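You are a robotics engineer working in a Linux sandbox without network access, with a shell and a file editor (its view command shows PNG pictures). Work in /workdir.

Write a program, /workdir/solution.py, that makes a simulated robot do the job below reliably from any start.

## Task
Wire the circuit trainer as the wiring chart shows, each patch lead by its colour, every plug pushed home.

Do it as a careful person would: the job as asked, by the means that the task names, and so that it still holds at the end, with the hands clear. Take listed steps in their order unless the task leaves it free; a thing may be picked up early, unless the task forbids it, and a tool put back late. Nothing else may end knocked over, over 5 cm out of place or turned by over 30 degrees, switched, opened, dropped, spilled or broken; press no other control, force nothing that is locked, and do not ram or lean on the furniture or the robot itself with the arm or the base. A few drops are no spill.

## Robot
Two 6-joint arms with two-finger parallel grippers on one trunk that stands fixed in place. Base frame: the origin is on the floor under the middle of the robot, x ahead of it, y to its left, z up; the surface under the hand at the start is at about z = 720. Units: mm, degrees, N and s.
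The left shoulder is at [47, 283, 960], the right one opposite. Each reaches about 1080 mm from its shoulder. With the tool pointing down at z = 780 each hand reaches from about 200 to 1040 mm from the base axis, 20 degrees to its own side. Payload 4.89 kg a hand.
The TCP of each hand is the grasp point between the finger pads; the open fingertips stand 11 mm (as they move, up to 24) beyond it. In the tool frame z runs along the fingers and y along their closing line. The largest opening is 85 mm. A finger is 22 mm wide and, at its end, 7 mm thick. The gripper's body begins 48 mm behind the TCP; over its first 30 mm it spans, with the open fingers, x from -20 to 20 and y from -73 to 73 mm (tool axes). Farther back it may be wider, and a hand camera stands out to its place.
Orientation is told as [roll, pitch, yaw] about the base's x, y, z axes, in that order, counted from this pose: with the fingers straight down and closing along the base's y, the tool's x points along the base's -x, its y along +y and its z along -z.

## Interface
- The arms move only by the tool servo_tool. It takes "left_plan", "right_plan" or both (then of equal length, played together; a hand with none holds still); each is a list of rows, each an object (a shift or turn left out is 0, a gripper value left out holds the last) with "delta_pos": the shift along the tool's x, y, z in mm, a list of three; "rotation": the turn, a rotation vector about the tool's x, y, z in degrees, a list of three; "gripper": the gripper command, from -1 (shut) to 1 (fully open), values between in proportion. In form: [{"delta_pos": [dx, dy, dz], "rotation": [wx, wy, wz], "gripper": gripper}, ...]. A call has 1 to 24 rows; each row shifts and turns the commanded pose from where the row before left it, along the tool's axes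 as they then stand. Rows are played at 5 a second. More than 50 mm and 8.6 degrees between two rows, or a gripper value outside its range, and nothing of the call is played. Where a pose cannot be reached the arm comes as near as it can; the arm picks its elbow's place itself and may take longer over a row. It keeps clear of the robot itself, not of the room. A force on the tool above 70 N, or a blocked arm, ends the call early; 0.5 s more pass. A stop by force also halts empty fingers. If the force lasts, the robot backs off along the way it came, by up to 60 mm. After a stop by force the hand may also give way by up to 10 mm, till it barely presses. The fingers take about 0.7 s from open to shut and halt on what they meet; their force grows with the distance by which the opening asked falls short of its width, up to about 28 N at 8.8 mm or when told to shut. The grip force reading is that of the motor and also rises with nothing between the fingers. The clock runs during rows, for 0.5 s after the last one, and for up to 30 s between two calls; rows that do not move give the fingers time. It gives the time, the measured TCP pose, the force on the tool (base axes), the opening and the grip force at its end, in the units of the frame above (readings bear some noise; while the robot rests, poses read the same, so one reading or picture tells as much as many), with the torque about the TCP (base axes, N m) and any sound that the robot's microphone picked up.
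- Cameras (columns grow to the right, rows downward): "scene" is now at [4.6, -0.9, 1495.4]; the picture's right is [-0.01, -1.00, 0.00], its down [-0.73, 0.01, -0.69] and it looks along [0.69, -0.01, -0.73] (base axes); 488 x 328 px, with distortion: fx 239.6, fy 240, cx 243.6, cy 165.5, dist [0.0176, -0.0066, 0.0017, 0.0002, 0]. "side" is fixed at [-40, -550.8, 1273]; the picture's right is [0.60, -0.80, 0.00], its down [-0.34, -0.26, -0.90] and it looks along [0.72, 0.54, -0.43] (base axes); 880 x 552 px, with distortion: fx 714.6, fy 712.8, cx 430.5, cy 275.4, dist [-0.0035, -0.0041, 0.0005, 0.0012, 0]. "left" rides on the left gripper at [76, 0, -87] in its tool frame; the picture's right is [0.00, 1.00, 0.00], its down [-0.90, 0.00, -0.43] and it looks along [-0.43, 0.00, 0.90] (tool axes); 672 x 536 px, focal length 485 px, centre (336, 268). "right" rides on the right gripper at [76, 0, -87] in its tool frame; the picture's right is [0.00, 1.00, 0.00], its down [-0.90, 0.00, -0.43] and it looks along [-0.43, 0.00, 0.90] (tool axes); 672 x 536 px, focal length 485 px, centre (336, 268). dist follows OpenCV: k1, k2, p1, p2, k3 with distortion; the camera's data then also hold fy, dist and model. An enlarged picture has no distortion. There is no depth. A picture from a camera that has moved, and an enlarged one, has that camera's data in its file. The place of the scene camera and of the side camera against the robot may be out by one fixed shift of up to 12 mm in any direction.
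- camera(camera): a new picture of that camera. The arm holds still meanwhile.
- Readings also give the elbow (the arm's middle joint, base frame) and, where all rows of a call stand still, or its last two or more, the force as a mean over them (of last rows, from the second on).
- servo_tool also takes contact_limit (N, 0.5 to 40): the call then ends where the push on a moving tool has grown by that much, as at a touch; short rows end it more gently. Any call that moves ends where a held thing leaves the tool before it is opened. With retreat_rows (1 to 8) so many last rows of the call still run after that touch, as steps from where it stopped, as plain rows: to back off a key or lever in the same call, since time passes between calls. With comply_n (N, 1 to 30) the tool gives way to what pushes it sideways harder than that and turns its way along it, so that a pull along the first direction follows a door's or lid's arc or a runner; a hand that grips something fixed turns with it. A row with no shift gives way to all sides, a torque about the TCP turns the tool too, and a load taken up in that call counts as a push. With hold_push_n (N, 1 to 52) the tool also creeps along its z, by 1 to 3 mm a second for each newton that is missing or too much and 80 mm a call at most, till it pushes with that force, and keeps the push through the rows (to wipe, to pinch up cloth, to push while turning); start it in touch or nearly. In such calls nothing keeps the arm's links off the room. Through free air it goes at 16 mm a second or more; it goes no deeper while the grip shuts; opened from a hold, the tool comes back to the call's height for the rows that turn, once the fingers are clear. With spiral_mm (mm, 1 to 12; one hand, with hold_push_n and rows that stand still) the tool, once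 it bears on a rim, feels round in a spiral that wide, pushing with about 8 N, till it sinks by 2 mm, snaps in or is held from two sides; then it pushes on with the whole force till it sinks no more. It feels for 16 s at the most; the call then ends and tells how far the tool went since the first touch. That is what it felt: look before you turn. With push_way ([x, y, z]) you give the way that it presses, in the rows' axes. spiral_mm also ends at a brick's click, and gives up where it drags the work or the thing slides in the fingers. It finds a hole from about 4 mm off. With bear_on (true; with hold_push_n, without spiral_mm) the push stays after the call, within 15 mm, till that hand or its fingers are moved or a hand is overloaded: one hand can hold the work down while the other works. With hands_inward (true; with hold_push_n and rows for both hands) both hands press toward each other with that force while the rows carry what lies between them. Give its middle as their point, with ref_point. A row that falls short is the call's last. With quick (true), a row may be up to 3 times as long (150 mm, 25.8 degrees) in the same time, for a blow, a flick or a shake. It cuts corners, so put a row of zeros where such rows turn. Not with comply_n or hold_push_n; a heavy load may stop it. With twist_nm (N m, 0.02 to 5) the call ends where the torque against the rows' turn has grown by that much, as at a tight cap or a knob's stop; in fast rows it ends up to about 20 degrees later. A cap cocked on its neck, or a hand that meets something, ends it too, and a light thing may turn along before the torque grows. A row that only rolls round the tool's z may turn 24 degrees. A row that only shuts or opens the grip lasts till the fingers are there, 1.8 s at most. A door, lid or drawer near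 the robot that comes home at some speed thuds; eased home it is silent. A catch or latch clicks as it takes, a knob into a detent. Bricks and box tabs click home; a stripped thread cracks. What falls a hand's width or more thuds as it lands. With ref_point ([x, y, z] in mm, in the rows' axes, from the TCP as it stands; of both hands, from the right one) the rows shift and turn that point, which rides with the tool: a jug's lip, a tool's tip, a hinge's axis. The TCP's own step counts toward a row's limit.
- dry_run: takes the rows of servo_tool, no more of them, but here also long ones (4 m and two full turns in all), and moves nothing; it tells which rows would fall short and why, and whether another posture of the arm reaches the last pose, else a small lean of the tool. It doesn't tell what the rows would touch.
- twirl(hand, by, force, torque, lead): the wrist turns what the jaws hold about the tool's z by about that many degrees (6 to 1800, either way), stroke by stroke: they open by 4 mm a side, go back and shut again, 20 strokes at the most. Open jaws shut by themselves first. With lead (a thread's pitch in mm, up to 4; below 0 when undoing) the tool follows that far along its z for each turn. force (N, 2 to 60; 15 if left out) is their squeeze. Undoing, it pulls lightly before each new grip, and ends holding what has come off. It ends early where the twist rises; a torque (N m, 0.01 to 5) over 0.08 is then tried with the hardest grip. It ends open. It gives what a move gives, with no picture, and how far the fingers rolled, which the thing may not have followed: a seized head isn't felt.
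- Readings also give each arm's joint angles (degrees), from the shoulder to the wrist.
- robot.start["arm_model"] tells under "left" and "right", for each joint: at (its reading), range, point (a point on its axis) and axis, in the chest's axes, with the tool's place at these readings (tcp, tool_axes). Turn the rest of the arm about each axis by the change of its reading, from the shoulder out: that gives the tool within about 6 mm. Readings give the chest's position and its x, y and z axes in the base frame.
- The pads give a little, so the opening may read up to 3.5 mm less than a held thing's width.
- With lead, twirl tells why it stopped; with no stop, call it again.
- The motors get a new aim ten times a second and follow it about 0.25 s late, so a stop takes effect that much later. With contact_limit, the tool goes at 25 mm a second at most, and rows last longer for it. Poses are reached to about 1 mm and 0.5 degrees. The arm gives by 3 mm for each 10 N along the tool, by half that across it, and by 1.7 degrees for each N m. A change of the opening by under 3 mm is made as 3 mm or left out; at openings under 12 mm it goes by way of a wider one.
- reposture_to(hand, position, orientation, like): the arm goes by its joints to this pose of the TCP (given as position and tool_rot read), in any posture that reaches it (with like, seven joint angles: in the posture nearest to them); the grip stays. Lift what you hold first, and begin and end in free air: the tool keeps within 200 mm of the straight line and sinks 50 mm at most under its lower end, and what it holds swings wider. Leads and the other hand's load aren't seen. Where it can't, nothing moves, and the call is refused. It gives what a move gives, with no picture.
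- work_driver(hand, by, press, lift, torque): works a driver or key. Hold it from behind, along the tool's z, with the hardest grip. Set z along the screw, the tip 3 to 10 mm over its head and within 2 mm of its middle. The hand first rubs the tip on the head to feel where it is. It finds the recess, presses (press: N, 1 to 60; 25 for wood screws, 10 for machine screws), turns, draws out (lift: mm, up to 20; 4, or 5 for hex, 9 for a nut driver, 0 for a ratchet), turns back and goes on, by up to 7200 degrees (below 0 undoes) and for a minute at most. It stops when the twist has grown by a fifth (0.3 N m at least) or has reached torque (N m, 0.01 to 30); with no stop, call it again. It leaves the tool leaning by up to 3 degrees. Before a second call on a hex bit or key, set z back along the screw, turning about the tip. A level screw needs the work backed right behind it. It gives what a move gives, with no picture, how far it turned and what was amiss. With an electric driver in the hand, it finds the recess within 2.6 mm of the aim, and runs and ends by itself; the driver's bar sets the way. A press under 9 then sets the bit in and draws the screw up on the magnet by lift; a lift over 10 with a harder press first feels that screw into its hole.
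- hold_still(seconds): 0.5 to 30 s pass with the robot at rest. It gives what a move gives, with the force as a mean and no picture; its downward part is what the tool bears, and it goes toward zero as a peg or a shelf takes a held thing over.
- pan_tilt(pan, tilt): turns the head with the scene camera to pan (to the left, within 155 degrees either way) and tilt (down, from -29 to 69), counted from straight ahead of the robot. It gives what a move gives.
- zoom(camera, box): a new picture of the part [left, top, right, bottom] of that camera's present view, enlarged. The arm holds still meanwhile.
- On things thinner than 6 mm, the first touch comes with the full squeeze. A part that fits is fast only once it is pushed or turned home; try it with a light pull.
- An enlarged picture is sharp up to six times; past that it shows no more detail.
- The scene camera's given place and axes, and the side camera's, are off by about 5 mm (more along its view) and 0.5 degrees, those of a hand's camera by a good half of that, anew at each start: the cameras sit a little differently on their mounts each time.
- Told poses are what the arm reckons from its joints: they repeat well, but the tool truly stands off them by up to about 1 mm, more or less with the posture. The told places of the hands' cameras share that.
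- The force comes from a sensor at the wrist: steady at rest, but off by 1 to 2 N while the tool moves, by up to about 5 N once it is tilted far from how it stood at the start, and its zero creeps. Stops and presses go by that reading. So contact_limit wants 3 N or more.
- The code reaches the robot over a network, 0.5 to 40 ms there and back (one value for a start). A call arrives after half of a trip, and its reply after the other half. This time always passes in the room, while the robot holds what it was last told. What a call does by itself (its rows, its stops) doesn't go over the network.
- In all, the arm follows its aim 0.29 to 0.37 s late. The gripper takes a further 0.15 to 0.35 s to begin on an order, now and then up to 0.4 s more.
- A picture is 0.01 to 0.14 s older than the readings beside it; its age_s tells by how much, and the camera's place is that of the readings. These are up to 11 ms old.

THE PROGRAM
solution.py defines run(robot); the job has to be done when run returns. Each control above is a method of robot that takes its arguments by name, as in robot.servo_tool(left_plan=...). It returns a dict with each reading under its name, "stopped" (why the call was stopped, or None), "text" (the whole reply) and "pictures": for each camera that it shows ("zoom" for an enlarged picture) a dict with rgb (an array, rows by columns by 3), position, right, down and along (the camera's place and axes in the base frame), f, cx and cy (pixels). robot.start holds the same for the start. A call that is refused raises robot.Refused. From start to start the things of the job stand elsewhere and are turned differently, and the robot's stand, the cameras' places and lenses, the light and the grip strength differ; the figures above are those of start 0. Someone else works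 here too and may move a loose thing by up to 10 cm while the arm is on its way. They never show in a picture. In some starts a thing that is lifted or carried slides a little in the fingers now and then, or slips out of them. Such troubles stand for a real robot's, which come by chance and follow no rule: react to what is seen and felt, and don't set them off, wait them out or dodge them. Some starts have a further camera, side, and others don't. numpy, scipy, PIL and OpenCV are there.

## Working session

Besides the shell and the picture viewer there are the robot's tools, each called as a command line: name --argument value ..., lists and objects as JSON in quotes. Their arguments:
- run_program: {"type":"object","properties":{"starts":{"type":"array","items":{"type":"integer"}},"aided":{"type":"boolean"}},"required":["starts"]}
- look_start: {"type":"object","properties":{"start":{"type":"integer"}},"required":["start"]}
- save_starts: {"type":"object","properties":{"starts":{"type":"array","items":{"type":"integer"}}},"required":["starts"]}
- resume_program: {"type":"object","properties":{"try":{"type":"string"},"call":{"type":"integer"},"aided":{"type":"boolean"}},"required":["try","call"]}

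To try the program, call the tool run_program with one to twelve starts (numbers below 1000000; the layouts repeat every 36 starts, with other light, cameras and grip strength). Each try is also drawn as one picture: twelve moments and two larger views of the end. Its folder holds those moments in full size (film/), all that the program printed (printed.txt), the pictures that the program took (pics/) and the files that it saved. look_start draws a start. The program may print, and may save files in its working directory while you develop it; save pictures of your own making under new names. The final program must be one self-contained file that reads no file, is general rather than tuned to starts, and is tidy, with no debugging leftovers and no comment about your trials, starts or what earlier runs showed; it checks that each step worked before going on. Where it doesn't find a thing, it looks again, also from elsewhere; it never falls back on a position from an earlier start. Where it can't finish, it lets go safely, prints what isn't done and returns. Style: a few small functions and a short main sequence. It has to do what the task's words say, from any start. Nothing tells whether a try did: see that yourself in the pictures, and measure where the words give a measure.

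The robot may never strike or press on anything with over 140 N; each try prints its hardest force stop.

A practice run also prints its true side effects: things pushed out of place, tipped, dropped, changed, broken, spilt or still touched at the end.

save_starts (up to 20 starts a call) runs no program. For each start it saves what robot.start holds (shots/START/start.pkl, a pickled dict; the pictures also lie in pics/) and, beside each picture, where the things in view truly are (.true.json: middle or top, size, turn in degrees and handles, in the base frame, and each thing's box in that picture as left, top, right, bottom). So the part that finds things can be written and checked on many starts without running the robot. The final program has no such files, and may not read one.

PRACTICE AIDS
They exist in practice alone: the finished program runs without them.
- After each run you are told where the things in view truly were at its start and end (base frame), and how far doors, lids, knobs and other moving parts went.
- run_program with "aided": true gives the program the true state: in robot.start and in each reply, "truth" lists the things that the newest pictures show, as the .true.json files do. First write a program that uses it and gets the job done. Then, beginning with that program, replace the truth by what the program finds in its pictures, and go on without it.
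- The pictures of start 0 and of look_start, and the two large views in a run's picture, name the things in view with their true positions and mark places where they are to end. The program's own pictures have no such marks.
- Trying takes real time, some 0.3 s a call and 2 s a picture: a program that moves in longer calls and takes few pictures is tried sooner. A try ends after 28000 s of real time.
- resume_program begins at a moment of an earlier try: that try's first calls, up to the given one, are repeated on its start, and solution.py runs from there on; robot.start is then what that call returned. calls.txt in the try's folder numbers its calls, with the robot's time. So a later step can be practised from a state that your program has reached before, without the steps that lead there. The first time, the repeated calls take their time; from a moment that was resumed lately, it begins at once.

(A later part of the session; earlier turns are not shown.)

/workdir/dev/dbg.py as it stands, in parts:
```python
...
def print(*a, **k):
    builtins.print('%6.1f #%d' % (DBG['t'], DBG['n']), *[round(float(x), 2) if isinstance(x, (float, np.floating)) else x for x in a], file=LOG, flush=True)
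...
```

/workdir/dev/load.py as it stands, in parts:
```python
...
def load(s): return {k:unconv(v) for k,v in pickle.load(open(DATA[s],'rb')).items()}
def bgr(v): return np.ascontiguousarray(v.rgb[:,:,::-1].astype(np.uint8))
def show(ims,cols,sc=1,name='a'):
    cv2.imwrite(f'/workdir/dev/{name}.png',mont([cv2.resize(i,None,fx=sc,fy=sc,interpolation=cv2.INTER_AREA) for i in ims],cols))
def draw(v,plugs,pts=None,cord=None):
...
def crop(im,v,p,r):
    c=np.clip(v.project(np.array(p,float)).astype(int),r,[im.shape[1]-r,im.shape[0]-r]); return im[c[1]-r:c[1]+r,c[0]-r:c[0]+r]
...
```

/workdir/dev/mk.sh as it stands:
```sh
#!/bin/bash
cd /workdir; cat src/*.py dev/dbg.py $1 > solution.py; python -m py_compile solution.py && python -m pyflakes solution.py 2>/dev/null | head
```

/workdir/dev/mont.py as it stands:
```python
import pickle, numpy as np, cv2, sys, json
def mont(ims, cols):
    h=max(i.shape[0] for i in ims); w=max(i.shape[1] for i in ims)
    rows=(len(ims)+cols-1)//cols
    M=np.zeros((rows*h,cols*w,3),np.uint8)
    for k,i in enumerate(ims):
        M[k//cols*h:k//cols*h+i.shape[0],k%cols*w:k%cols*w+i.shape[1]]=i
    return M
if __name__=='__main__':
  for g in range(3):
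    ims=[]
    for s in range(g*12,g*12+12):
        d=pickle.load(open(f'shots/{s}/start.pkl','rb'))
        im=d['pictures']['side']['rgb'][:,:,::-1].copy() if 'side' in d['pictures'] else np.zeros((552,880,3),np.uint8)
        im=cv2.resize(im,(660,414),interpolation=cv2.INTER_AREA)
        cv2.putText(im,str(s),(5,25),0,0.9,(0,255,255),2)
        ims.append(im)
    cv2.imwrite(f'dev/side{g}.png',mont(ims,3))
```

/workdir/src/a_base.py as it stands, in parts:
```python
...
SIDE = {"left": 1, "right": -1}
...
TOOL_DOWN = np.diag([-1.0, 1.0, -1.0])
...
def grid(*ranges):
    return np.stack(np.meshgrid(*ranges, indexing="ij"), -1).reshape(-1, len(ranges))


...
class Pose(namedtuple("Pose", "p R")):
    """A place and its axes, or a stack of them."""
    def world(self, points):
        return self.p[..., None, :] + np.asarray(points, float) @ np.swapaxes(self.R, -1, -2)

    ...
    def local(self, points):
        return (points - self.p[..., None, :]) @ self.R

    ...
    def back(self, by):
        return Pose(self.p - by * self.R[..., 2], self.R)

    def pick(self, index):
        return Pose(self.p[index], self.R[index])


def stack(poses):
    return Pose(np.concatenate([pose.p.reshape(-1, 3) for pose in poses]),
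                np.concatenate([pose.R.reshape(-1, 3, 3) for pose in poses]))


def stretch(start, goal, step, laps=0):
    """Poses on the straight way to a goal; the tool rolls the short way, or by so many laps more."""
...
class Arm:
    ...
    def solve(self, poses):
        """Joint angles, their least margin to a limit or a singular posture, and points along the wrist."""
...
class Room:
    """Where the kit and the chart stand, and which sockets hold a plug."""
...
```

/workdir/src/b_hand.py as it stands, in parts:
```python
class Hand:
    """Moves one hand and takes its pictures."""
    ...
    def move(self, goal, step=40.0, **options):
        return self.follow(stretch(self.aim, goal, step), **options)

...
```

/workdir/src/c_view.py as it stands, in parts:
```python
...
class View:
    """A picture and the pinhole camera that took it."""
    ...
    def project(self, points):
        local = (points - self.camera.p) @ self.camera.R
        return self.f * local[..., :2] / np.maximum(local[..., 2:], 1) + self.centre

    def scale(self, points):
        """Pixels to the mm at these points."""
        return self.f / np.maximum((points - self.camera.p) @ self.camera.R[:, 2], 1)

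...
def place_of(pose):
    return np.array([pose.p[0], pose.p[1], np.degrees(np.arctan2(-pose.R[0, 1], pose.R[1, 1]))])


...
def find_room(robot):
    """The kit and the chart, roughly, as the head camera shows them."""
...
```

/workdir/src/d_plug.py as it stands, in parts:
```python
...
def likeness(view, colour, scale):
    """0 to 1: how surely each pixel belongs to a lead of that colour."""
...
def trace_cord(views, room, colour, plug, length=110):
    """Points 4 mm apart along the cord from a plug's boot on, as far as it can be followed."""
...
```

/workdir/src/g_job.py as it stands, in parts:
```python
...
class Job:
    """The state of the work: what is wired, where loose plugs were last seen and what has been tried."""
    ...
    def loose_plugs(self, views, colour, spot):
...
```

```bash
cd /workdir && cut -c1-420 runs/011_start30/dbg.txt | sed "s/'stopped': None, //"; python - <<'EOF'
import cv2,glob
import numpy as np
f=sorted(glob.glob('/workdir/shots/30/pics/*'))+sorted(glob.glob('/workdir/runs/011_start30/film/*'));print([x.split('/')[-1] for x in f])
EOF
```

```text
   0.0 #0 420 -300 [184.15] {'text': 'every row is in reach', 'every row is in reach': ''}
   0.0 #0 420 -150 [133.84] {'text': 'every row is in reach', 'every row is in reach': ''}
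   0.0 #0 420 0 [103.35] {'text': 'every row is in reach', 'every row is in reach': ''}
   0.0 #0 420 150 [119.33] {'text': 'every row is in reach', 'every row is in reach': ''}
   0.0 #0 380 -300 [167.19] {'text': 'every row is in reach', 'every row is in reach': ''}
   0.0 #0 380 -150 [102.29] {'text': 'every row is in reach', 'every row is in reach': ''}
   0.0 #0 380 0 [67.39] {'text': 'every row is in reach', 'every row is in reach': ''}
   0.0 #0 380 150 [82.92] {'text': 'every row is in reach', 'every row is in reach': ''}
   0.0 #0 340 -300 [140.31] {'text': 'every row is in reach', 'every row is in reach': ''}
   0.0 #0 340 -150 [73.03] {'text': 'every row is in reach', 'every row is in reach': ''}
   0.0 #0 340 0 [32.4] {'text': 'every row is in reach', 'every row is in reach': ''}
   0.0 #0 340 150 [46.99] {'text': 'every row is in reach', 'every row is in reach': ''}
   0.0 #0 300 -300 [115.73] {'text': 'every row is in reach', 'every row is in reach': ''}
   0.0 #0 300 -150 [46.84] {'text': 'every row is in reach', 'every row is in reach': ''}
   0.0 #0 300 0 [-1.34] {'text': 'every row is in reach', 'every row is in reach': ''}
   0.0 #0 300 150 [11.59] {'text': 'every row is in reach', 'every row is in reach': ''}
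   0.0 #0 260 -300 [93.83] {'text': 'every row is in reach', 'every row is in reach': ''}
   0.0 #0 260 -150 [24.65] {'text': 'every row is in reach', 'every row is in reach': ''}
   0.0 #0 260 0 [-33.45] {'text': 'every row is in reach', 'every row is in reach': ''}
   0.0 #0 260 150 [-23.18] {'text': 'every row is in reach', 'every row is in reach': ''}
   0.0 #0 220 -300 [74.89] {'text': 'every row is in reach', 'every row is in reach': ''}
   0.0 #0 220 -150 [7.53] {'text': 'every row is in reach', 'every row is in reach': ''}
   0.0 #0 220 0 [-63.4] {'text': 'every row is in reach', 'every row is in reach': ''}
   0.0 #0 220 150 [-57.2] {'text': 'every row is in reach', 'every row is in reach': ''}
['000_left.json', '000_left.png', '000_left.true.json', '000_right.json', '000_right.png', '000_right.true.json', '000_scene.json', '000_scene.png', '000_scene.true.json', '000_side.json', '000_side.png', '000_side.true.json', '00_0s.png', '01_0s.png', '02_5s.png', '03_5s.png', '04_5s.png', '05_11s.png', '06_11s.png', '07_17s.png', '08_17s.png', '09_17s.png', '10_17s.png', '11_17s.png']
```

View /workdir/runs/011_start30/film.png

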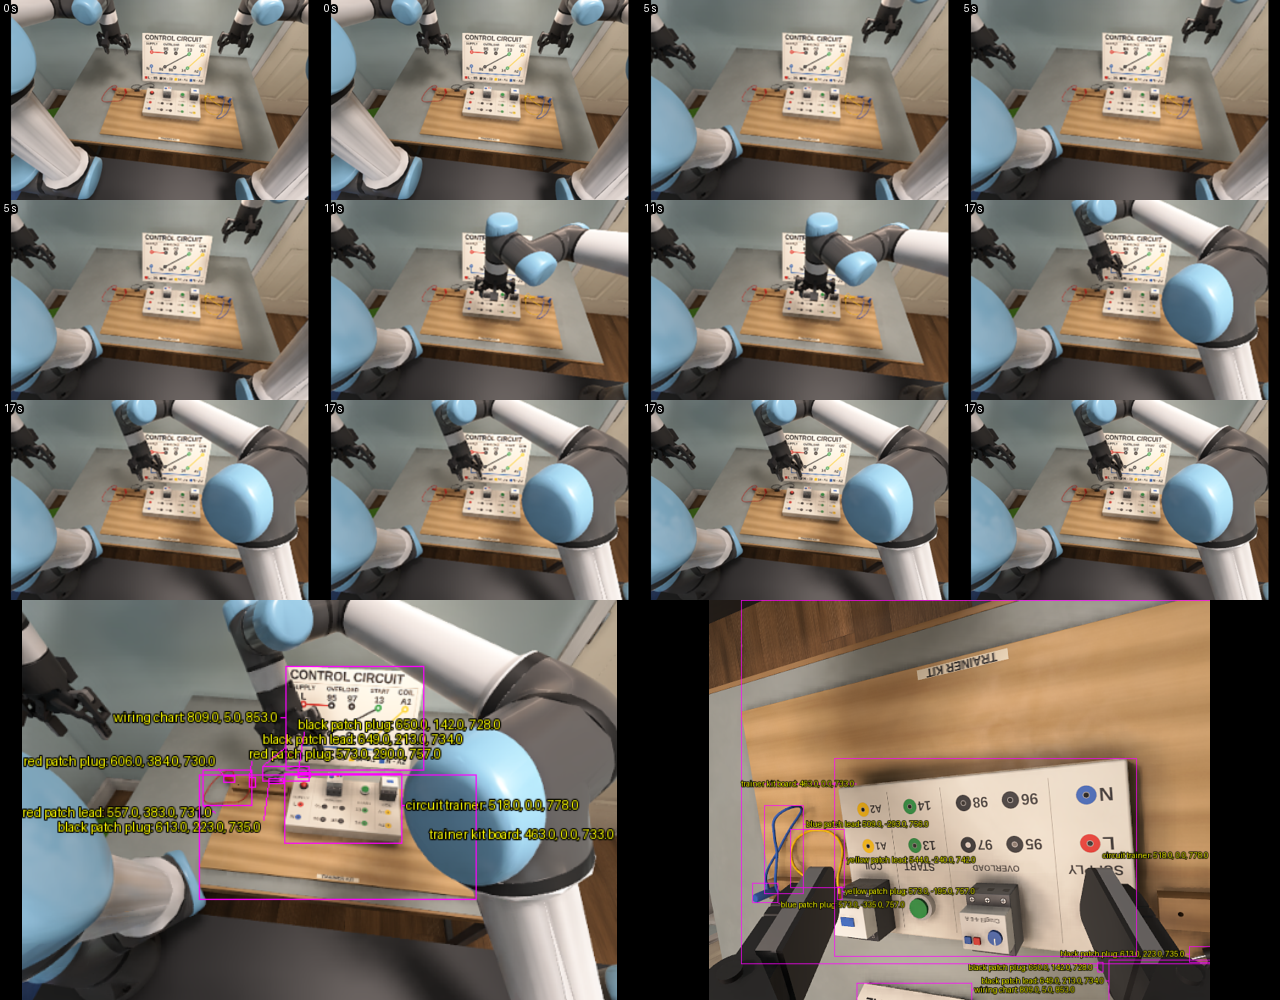

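```bash
cd /workdir && cat > dev/x1.py <<'EOF'
def run(robot):
    h=Hand(robot,'right')
    builtins.print(robot.dry_run(right_plan=[{'delta_pos':[0,0,-40]}]*2)['text'])
    for k in range(4):
        r=robot.servo_tool(right_plan=[{'delta_pos':[0,0,-20]},{}]); builtins.print(r['right_position'],r['right_force'],r['stopped'],r['right_joint angles'])
    r=robot.pan_tilt(pan=-20,tilt=10)
    im=robot.camera(camera='scene')['pictures']['scene']['rgb']
    cv2.imwrite('up.png',cv2.resize(im[:,:,::-1],None,fx=1.5,fy=1.5))
    import pickle
    D=pickle.load(open('/workdir/runs/010_start30/dbg.pkl','rb'))
    h.reply=r; h.aim=h.pose
    for i in (122,125,128):
        g=D['events'][i]['args'][3][3][2]; goal=Pose(g[1],g[2]).back(50)
        path=stretch(h.aim,goal,200); path=path.pick(np.unique(np.r_[np.arange(0,len(path.p),2),len(path.p)-1]))
        before = stack([h.aim, path.pick(slice(-1))])
        shifts = np.einsum("nji,nj->ni", before.R, path.p - before.p)
        turns = Rotation.from_matrix(np.swapaxes(before.R, 1, 2) @ path.R).as_rotvec(degrees=True)
        rows = [{"delta_pos": s.tolist(), "rotation": t.tolist()} for s, t in zip(shifts, turns)]
        builtins.print(len(rows),h.arm.solve(stack([goal]))[0].round(),robot.dry_run(right_plan=rows)['text'][:500])
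EOF
dev/mk.sh dev/x1.py
```

```text
(no output)
```

resume_program --try "010_start30" --call 2

```text
start 30: the program ran to its end; ended at 9 s after 10 calls; force stops 0; side effects: none; picture: runs/012_start30/film.png
truly, at the start (base frame, mm): red patch lead middle [557.0, 383.0, 731.0]; red patch plug middle [606.0, 384.0, 730.0], turned 61.0 degrees; red patch plug middle [573.0, 290.0, 757.0], turned -90.0 degrees; black patch lead middle [649.0, 213.0, 734.0]; black patch plug middle [613.0, 223.0, 735.0], turned 21.0 degrees; black patch plug middle [650.0, 142.0, 728.0], turned 0.0 degrees; yellow patch lead middle [544.0, -240.0, 742.0]; yellow patch plug middle [573.0, -195.0, 757.0], turned -90.0 degrees; yellow patch plug middle [603.0, -236.0, 735.0], turned 15.0 degrees; blue patch lead middle [509.0, -293.0, 756.0]; blue patch plug middle [618.0, -305.0, 735.0], turned 4.0 degrees; blue patch plug middle [573.0, -335.0, 757.0], turned -90.0 degrees; wiring chart middle [809.0, 5.0, 853.0], turned -89.0 degrees; circuit trainer middle [518.0, 0.0, 778.0], turned -90.0 degrees; trainer kit board middle [463.0, 0.0, 733.0], turned -90.0 degrees
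truly, at the end (base frame, mm): red patch lead middle [557.0, 383.0, 731.0]; red patch plug middle [606.0, 384.0, 730.0], turned 61.0 degrees; red patch plug middle [573.0, 290.0, 757.0], turned -90.0 degrees; black patch lead middle [649.0, 213.0, 734.0]; black patch plug middle [613.0, 223.0, 735.0], turned 21.0 degrees; black patch plug middle [650.0, 142.0, 728.0], turned 0.0 degrees; yellow patch lead middle [544.0, -240.0, 742.0]; yellow patch plug middle [573.0, -195.0, 757.0], turned -90.0 degrees; yellow patch plug middle [603.0, -236.0, 735.0], turned 15.0 degrees; blue patch lead middle [509.0, -293.0, 756.0]; blue patch plug middle [618.0, -305.0, 735.0], turned 4.0 degrees; blue patch plug middle [573.0, -335.0, 757.0], turned -90.0 degrees; wiring chart middle [809.0, 5.0, 853.0], turned -89.0 degrees
every row is in reach
[673.6, -261.3, 1040.1] [-0.3, 0.1, -0.2] None [2.3, 18.6, 0.0, 83.3, 102.0, 90.0, 2.3]
[673.4, -261.8, 1060.6] [-0.5, 0.2, -0.5] None [2.3, 18.1, 0.0, 81.0, 99.1, 90.0, 2.3]
[673.4, -261.7, 1079.9] [-0.3, 0.0, -0.2] None [2.3, 17.7, 0.0, 78.6, 96.4, 90.0, 2.3]
[672.5, -261.8, 1094.7] [0.2, -0.2, -0.7] stopped in row 2 (right hand): the arm was blocked; the commanded pose is now the measured one [2.3, 17.4, 0.0, 76.8, 94.3, 90.0, 2.3]
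4 [[-12.   7. 161. 182.  69. -55.]] right hand would fall short: row 4 (row 4: the arm would meet the robot's body; short by 10.0 mm and 1.0 degrees; no clear posture reaches the last pose from here; it does with the tool turned by [-14.0, 1.0, -4.0] degrees about the base axes)
10 [[-11.   8. 160. 183.  70. 127.]] right hand would fall short: row 10 (row 10: the arm would meet the robot's body; short by 6.0 mm and 2.0 degrees; no clear posture reaches the last pose from here; it does with the tool turned by [10.0, 10.0, 6.0] degrees about the base axes)
10 [[-12.   8. 160. 182.  69. 126.]] right hand would fall short: row 10 (row 10: the arm would meet the robot's body; short by 7.0 mm and 2.0 degrees; no clear posture reaches the last pose from here; it does with the tool turned by [10.0, 10.0, 6.0] degrees about the base axes)
```

View /workdir/runs/012_start30/up.png

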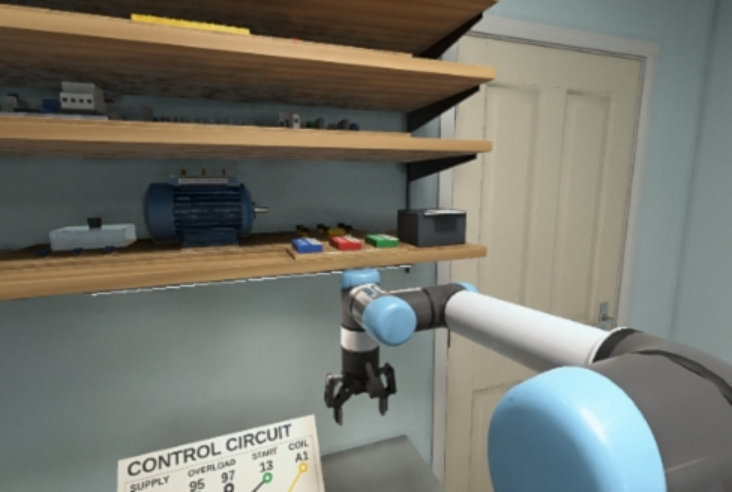

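```bash
cd /workdir && cat > dev/x1.py <<'EOF'
def run(robot):
    import pickle
    H=[Hand(robot,s) for s in SIDE]
    for h in H: h.move(Pose(np.array([400,520*SIDE[h.side],h.aim.p[2]]),TOOL_DOWN))
    room=find_room(robot)
    P=[robot.start['pictures']['scene']]
    for pan in (-25,25):
        robot.pan_tilt(pan=pan,tilt=18); P.append(robot.zoom(camera='scene',box=[0,0,488,328])['pictures']['zoom'])
    pickle.dump(dict(P=P,kit=tuple(room.kit),chart=tuple(room.chart)),open('room.pkl','wb'))
EOF
dev/mk.sh dev/x1.py
```

```text
(no output)
```

run_program --starts '[0,17,23,30]'

```text
start 0: the program ran to its end; ended at 8 s after 7 calls; force stops 0; side effects: none; picture: runs/013_start0/film.png
truly, at the start (base frame, mm): red patch lead middle [707.0, 416.0, 734.0]; red patch plug middle [689.0, 352.0, 726.0], turned -175.0 degrees; red patch plug middle [744.0, 319.0, 735.0], turned 119.0 degrees; black patch lead middle [703.0, 220.0, 741.0]; black patch plug middle [748.0, 178.0, 735.0], turned 3.0 degrees; black patch plug middle [723.0, 145.0, 757.0], turned -90.0 degrees; yellow patch lead middle [701.0, -222.0, 763.0]; yellow patch plug middle [752.0, -237.0, 735.0], turned 147.0 degrees; yellow patch plug middle [754.0, -290.0, 735.0], turned 39.0 degrees; blue patch lead middle [665.0, -410.0, 735.0]; blue patch plug middle [769.0, -349.0, 735.0], turned -33.0 degrees; blue patch plug middle [728.0, -452.0, 726.0], turned 40.0 degrees; circuit trainer middle [668.0, -50.0, 778.0], turned -90.0 degrees
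truly, at the end (base frame, mm): red patch lead middle [707.0, 416.0, 734.0]; red patch plug middle [689.0, 352.0, 726.0], turned -175.0 degrees; red patch plug middle [744.0, 319.0, 735.0], turned 119.0 degrees; black patch lead middle [703.0, 220.0, 741.0]; black patch plug middle [748.0, 178.0, 735.0], turned 3.0 degrees; black patch plug middle [723.0, 145.0, 757.0], turned -90.0 degrees; yellow patch lead middle [701.0, -222.0, 763.0]; yellow patch plug middle [752.0, -237.0, 735.0], turned 147.0 degrees; yellow patch plug middle [754.0, -290.0, 735.0], turned 39.0 degrees; blue patch lead middle [665.0, -410.0, 735.0]; blue patch plug middle [769.0, -349.0, 735.0], turned -33.0 degrees; blue patch plug middle [728.0, -452.0, 726.0], turned 40.0 degrees

start 17: the program ran to its end; ended at 8 s after 7 calls; force stops 0; side effects: none; picture: runs/013_start17/film.png
truly, at the start (base frame, mm): red patch lead middle [683.0, 375.0, 735.0]; red patch plug middle [764.0, 446.0, 726.0], turned 74.0 degrees; red patch plug middle [773.0, 340.0, 757.0], turned -90.0 degrees; black patch lead middle [780.0, 328.0, 752.0]; black patch plug middle [863.0, 304.0, 726.0], turned -68.0 degrees; black patch plug middle [836.0, 257.0, 733.0], turned 23.0 degrees; yellow patch lead middle [707.0, -197.0, 742.0]; yellow patch plug middle [773.0, -145.0, 757.0], turned -92.0 degrees; yellow patch plug middle [806.0, -165.0, 738.0], turned -21.0 degrees; blue patch lead middle [748.0, -211.0, 739.0]; blue patch plug middle [803.0, -212.0, 735.0], turned 1.0 degrees; blue patch plug middle [757.0, -328.0, 729.0], turned -143.0 degrees; circuit trainer middle [718.0, 50.0, 778.0], turned -90.0 degrees; trainer kit board middle [663.0, 50.0, 733.0], turned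 -90.0 degrees
truly, at the end (base frame, mm): red patch lead middle [683.0, 375.0, 735.0]; red patch plug middle [764.0, 446.0, 726.0], turned 74.0 degrees; red patch plug middle [773.0, 340.0, 757.0], turned -90.0 degrees; black patch lead middle [780.0, 328.0, 752.0]; black patch plug middle [863.0, 304.0, 726.0], turned -68.0 degrees; black patch plug middle [836.0, 257.0, 733.0], turned 23.0 degrees; yellow patch lead middle [707.0, -197.0, 742.0]; yellow patch plug middle [773.0, -145.0, 757.0], turned -92.0 degrees; yellow patch plug middle [806.0, -165.0, 738.0], turned -21.0 degrees; blue patch lead middle [748.0, -211.0, 739.0]; blue patch plug middle [803.0, -212.0, 735.0], turned 1.0 degrees; blue patch plug middle [757.0, -328.0, 729.0], turned -143.0 degrees

start 23: the program ran to its end; ended at 9 s after 7 calls; force stops 0; side effects: none; picture: runs/013_start23/film.png
truly, at the start (base frame, mm): red patch lead middle [547.0, 366.0, 731.0]; red patch plug middle [633.0, 369.0, 726.0], turned -91.0 degrees; red patch plug middle [617.0, 281.0, 757.0], turned -89.0 degrees; black patch lead middle [725.0, 281.0, 733.0]; black patch plug middle [644.0, 250.0, 735.0], turned 16.0 degrees; black patch plug middle [670.0, 178.0, 735.0], turned 53.0 degrees; yellow patch lead middle [612.0, -269.0, 750.0]; yellow patch plug middle [666.0, -211.0, 735.0], turned -44.0 degrees; yellow patch plug middle [669.0, -255.0, 735.0], turned -90.0 degrees; blue patch lead middle [611.0, -320.0, 751.0]; blue patch plug middle [638.0, -381.0, 735.0], turned -90.0 degrees; blue patch plug middle [655.0, -416.0, 726.0], turned -103.0 degrees; circuit trainer middle [566.0, -10.0, 778.0], turned -89.0 degrees; wiring chart middle [812.0, 30.0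, 853.0], turned -90.0 degrees; trainer kit board middle [511.0, -11.0, 733.0], turned -89.0 degrees
truly, at the end (base frame, mm): red patch lead middle [547.0, 366.0, 731.0]; red patch plug middle [633.0, 369.0, 726.0], turned -91.0 degrees; red patch plug middle [617.0, 281.0, 757.0], turned -89.0 degrees; black patch lead middle [725.0, 281.0, 733.0]; black patch plug middle [644.0, 250.0, 735.0], turned 16.0 degrees; black patch plug middle [670.0, 178.0, 735.0], turned 53.0 degrees; yellow patch lead middle [612.0, -269.0, 750.0]; yellow patch plug middle [666.0, -211.0, 735.0], turned -44.0 degrees; yellow patch plug middle [669.0, -255.0, 735.0], turned -90.0 degrees; blue patch lead middle [611.0, -320.0, 751.0]; blue patch plug middle [638.0, -381.0, 735.0], turned -90.0 degrees; blue patch plug middle [655.0, -416.0, 726.0], turned -103.0 degrees

start 30: the program ran to its end; ended at 8 s after 7 calls; force stops 0; side effects: none; picture: runs/013_start30/film.png
truly, at the start (base frame, mm): red patch lead middle [557.0, 383.0, 731.0]; red patch plug middle [606.0, 384.0, 730.0], turned 61.0 degrees; red patch plug middle [573.0, 290.0, 757.0], turned -90.0 degrees; black patch lead middle [649.0, 213.0, 734.0]; black patch plug middle [613.0, 223.0, 735.0], turned 21.0 degrees; black patch plug middle [650.0, 142.0, 728.0], turned 0.0 degrees; yellow patch lead middle [544.0, -240.0, 742.0]; yellow patch plug middle [573.0, -195.0, 757.0], turned -90.0 degrees; yellow patch plug middle [603.0, -236.0, 735.0], turned 15.0 degrees; blue patch lead middle [509.0, -293.0, 756.0]; blue patch plug middle [618.0, -305.0, 735.0], turned 4.0 degrees; blue patch plug middle [573.0, -335.0, 757.0], turned -90.0 degrees; wiring chart middle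 [809.0, 5.0, 853.0], turned -89.0 degrees; circuit trainer middle [518.0, 0.0, 778.0], turned -90.0 degrees; trainer kit board middle [463.0, 0.0, 733.0], turned -90.0 degrees
truly, at the end (base frame, mm): red patch lead middle [557.0, 383.0, 731.0]; red patch plug middle [606.0, 384.0, 730.0], turned 61.0 degrees; red patch plug middle [573.0, 290.0, 757.0], turned -90.0 degrees; black patch lead middle [649.0, 213.0, 734.0]; black patch plug middle [613.0, 223.0, 735.0], turned 21.0 degrees; black patch plug middle [650.0, 142.0, 728.0], turned 0.0 degrees; yellow patch lead middle [544.0, -240.0, 742.0]; yellow patch plug middle [573.0, -195.0, 757.0], turned -90.0 degrees; yellow patch plug middle [603.0, -236.0, 735.0], turned 15.0 degrees; blue patch lead middle [509.0, -293.0, 756.0]; blue patch plug middle [618.0, -305.0, 735.0], turned 4.0 degrees; blue patch plug middle [573.0, -335.0, 757.0], turned -90.0 degrees
```

```bash
cd /workdir && cat > dev/t_room.py <<'EOF'
exec(open('/workdir/dev/load.py').read())
ims=[]
for s in (0,17,23,30):
    D=pickle.load(open(f'runs/013_start{s}/room.pkl','rb')); K=Pose(*D['kit']); print(s,place_of(K),D['P'][1]['rgb'].shape,D['P'][1]['position'])
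    for p in D['P'][1:]:
        v=View(p); im=bgr(v)
        for (x,z,c) in ((200,1400,(0,255,0)),(400,720,(0,0,255)),(400,1400,(255,0,0))):
            for q in v.project(K.world(grid([x],np.arange(-1000,1000,100),[z-773]))): cv2.circle(im,tuple(q.round().astype(int)),2,c,-1)
        ims.append(im)
show(ims,4,480/ims[0].shape[1])
EOF
python dev/t_room.py
```

```text
0 [684. -48.  -1.] (327, 488, 3) [  12.   -45.5 1546.1]
17 [723.   46.   -0.5] (327, 488, 3) [  12.   -45.7 1546.3]
23 [573.  -7.   1.] (327, 488, 3) [  12.1  -45.5 1546.2]
30 [519.    1.    0.5] (327, 488, 3) [  12.   -45.7 1546.2]
```

View /workdir/dev/a.png

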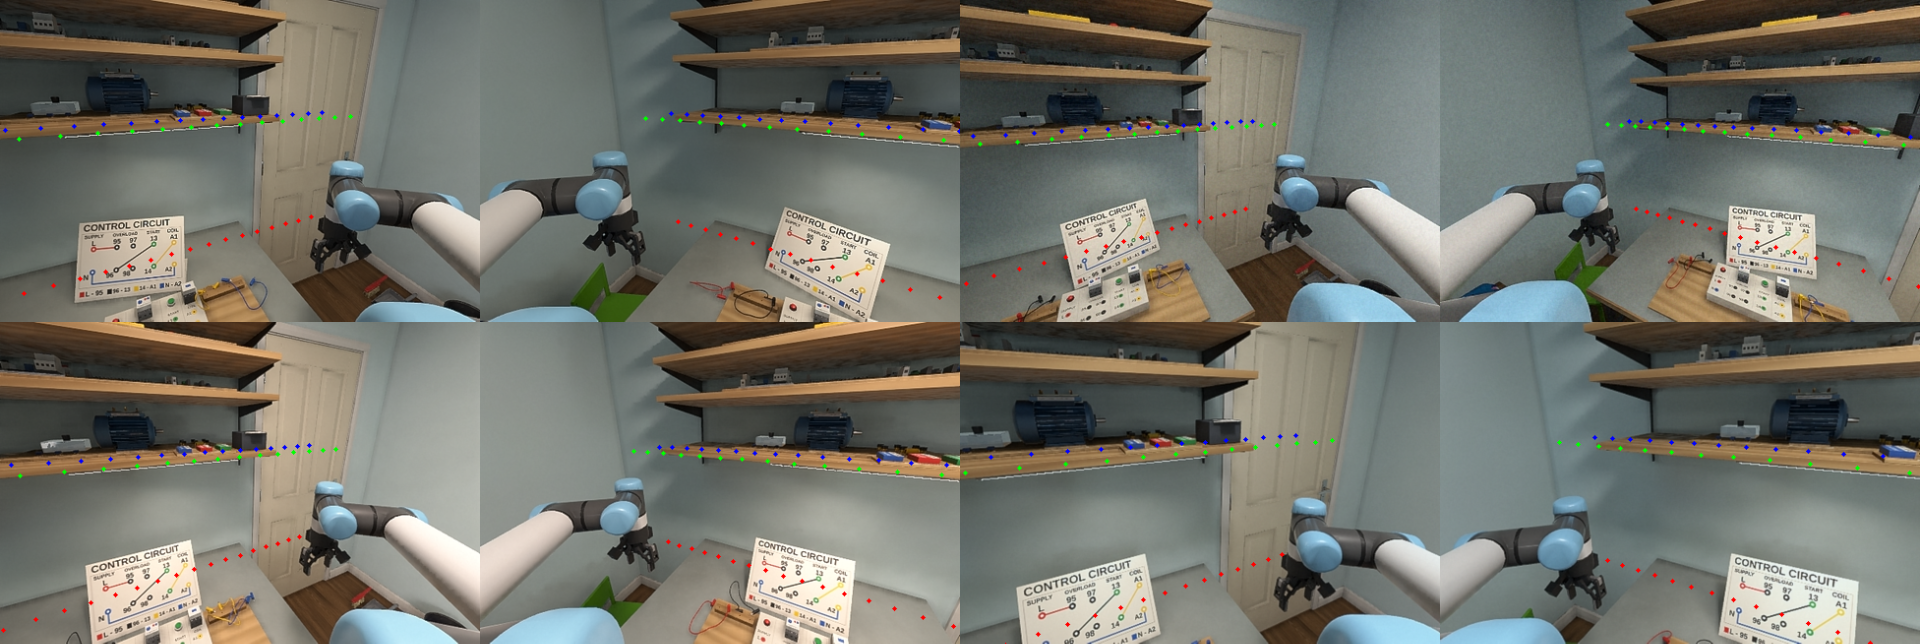

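```bash
cd /workdir && cat >> dev/load.py <<'EOF'
class Run:
    def __init__(s,name):
        s.D=pickle.load(open(f'/workdir/runs/{name}/dbg.pkl','rb')); s.events=s.D['events']; s.cache={}
    def view(s,i):
        x=dict(s.D['views'][i]); v=View.__new__(View); v.__dict__.update(x)
        v.rgb=cv2.imdecode(x['rgb'],1).astype(np.float32); v.told=Pose(*v.told); v.camera=Pose(*v.camera); v.maps={}; return v
    def back(s,x):
        if isinstance(x,tuple) and x and isinstance(x[0],str):
            k=x[0]
            if k=='Room': r=Room(Pose(*x[1]),Pose(*x[2])); r.plugged=set(x[3]); return r
            if k=='Hand':
                class R: pass
                rb=R(); rb.start=s.D['start']; rb.dry_run=lambda **k:{'text':'every row is in reach'}; h=Hand(rb,x[1]); h.aim=Pose(*x[2]); h.opening=x[3]; return h
            if k=='Job':
                class R: pass
                rb=R(); rb.start=s.D['start']; j=Job(rb); j.room=s.back(x[1]); j.on_panel=x[2]; j.tried=s.back(x[3]); j.moves=x[4]
                j.wiring={'red':('L','95'),'black':('13','96'),'yellow':('A1','14'),'blue':('N','A2')}; return j
            return globals()[k](*[s.back(y) for y in x[1:]])
        if isinstance(x,list): return [s.back(y) for y in x]
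        return x
    def lp(s,i):
        e=s.events[i]; job,views,colour,spot=s.back(e['args']); return job,[s.view(k) for k in views],colour,spot,s.back(e.get('out'))
EOF
cat > dev/t_ev.py <<'EOF'
exec(open('/workdir/dev/load.py').read())
R=Run(sys.argv[1]); ims=[]
for i in eval(sys.argv[2]):
    job,views,colour,spot,old=R.lp(i); room=job.room
    plugs=job.loose_plugs(views,colour,spot)
    T=[t for t in views[-1].truth if t['name']==colour+' patch plug' and t['centre'][2]!=783]
    c=np.array(T[0]['centre'],float) if T else (plugs[0].centre if plugs else spot)
    for p in plugs: print(room.kit.local(p.centre[None]),p.pin,p.boot,p.score)
    cord=trace_cord(views,room,colour,plugs[0]) if plugs else None
    r=int(sys.argv[3]) if len(sys.argv)>3 else 100
    ims+=[crop(np.clip(255*(draw(v,plugs,None,cord)/255.)**0.7,0,255).astype(np.uint8),v,c,r) for v in views]
    if len(sys.argv)>4: ims+=[crop(cv2.cvtColor((255*likeness(v,colour,v.scale(c))).astype(np.uint8),8),v,c,r) for v in views]
show(ims,4,175/r)
EOF
python dev/t_ev.py 010_start30 [41] 90 1
```

```text
[[ 76.49 179.55 -38.4 ]] [-0.01  1.   -0.01] [0.97 0.01 0.26] 0.3713133135556853
```

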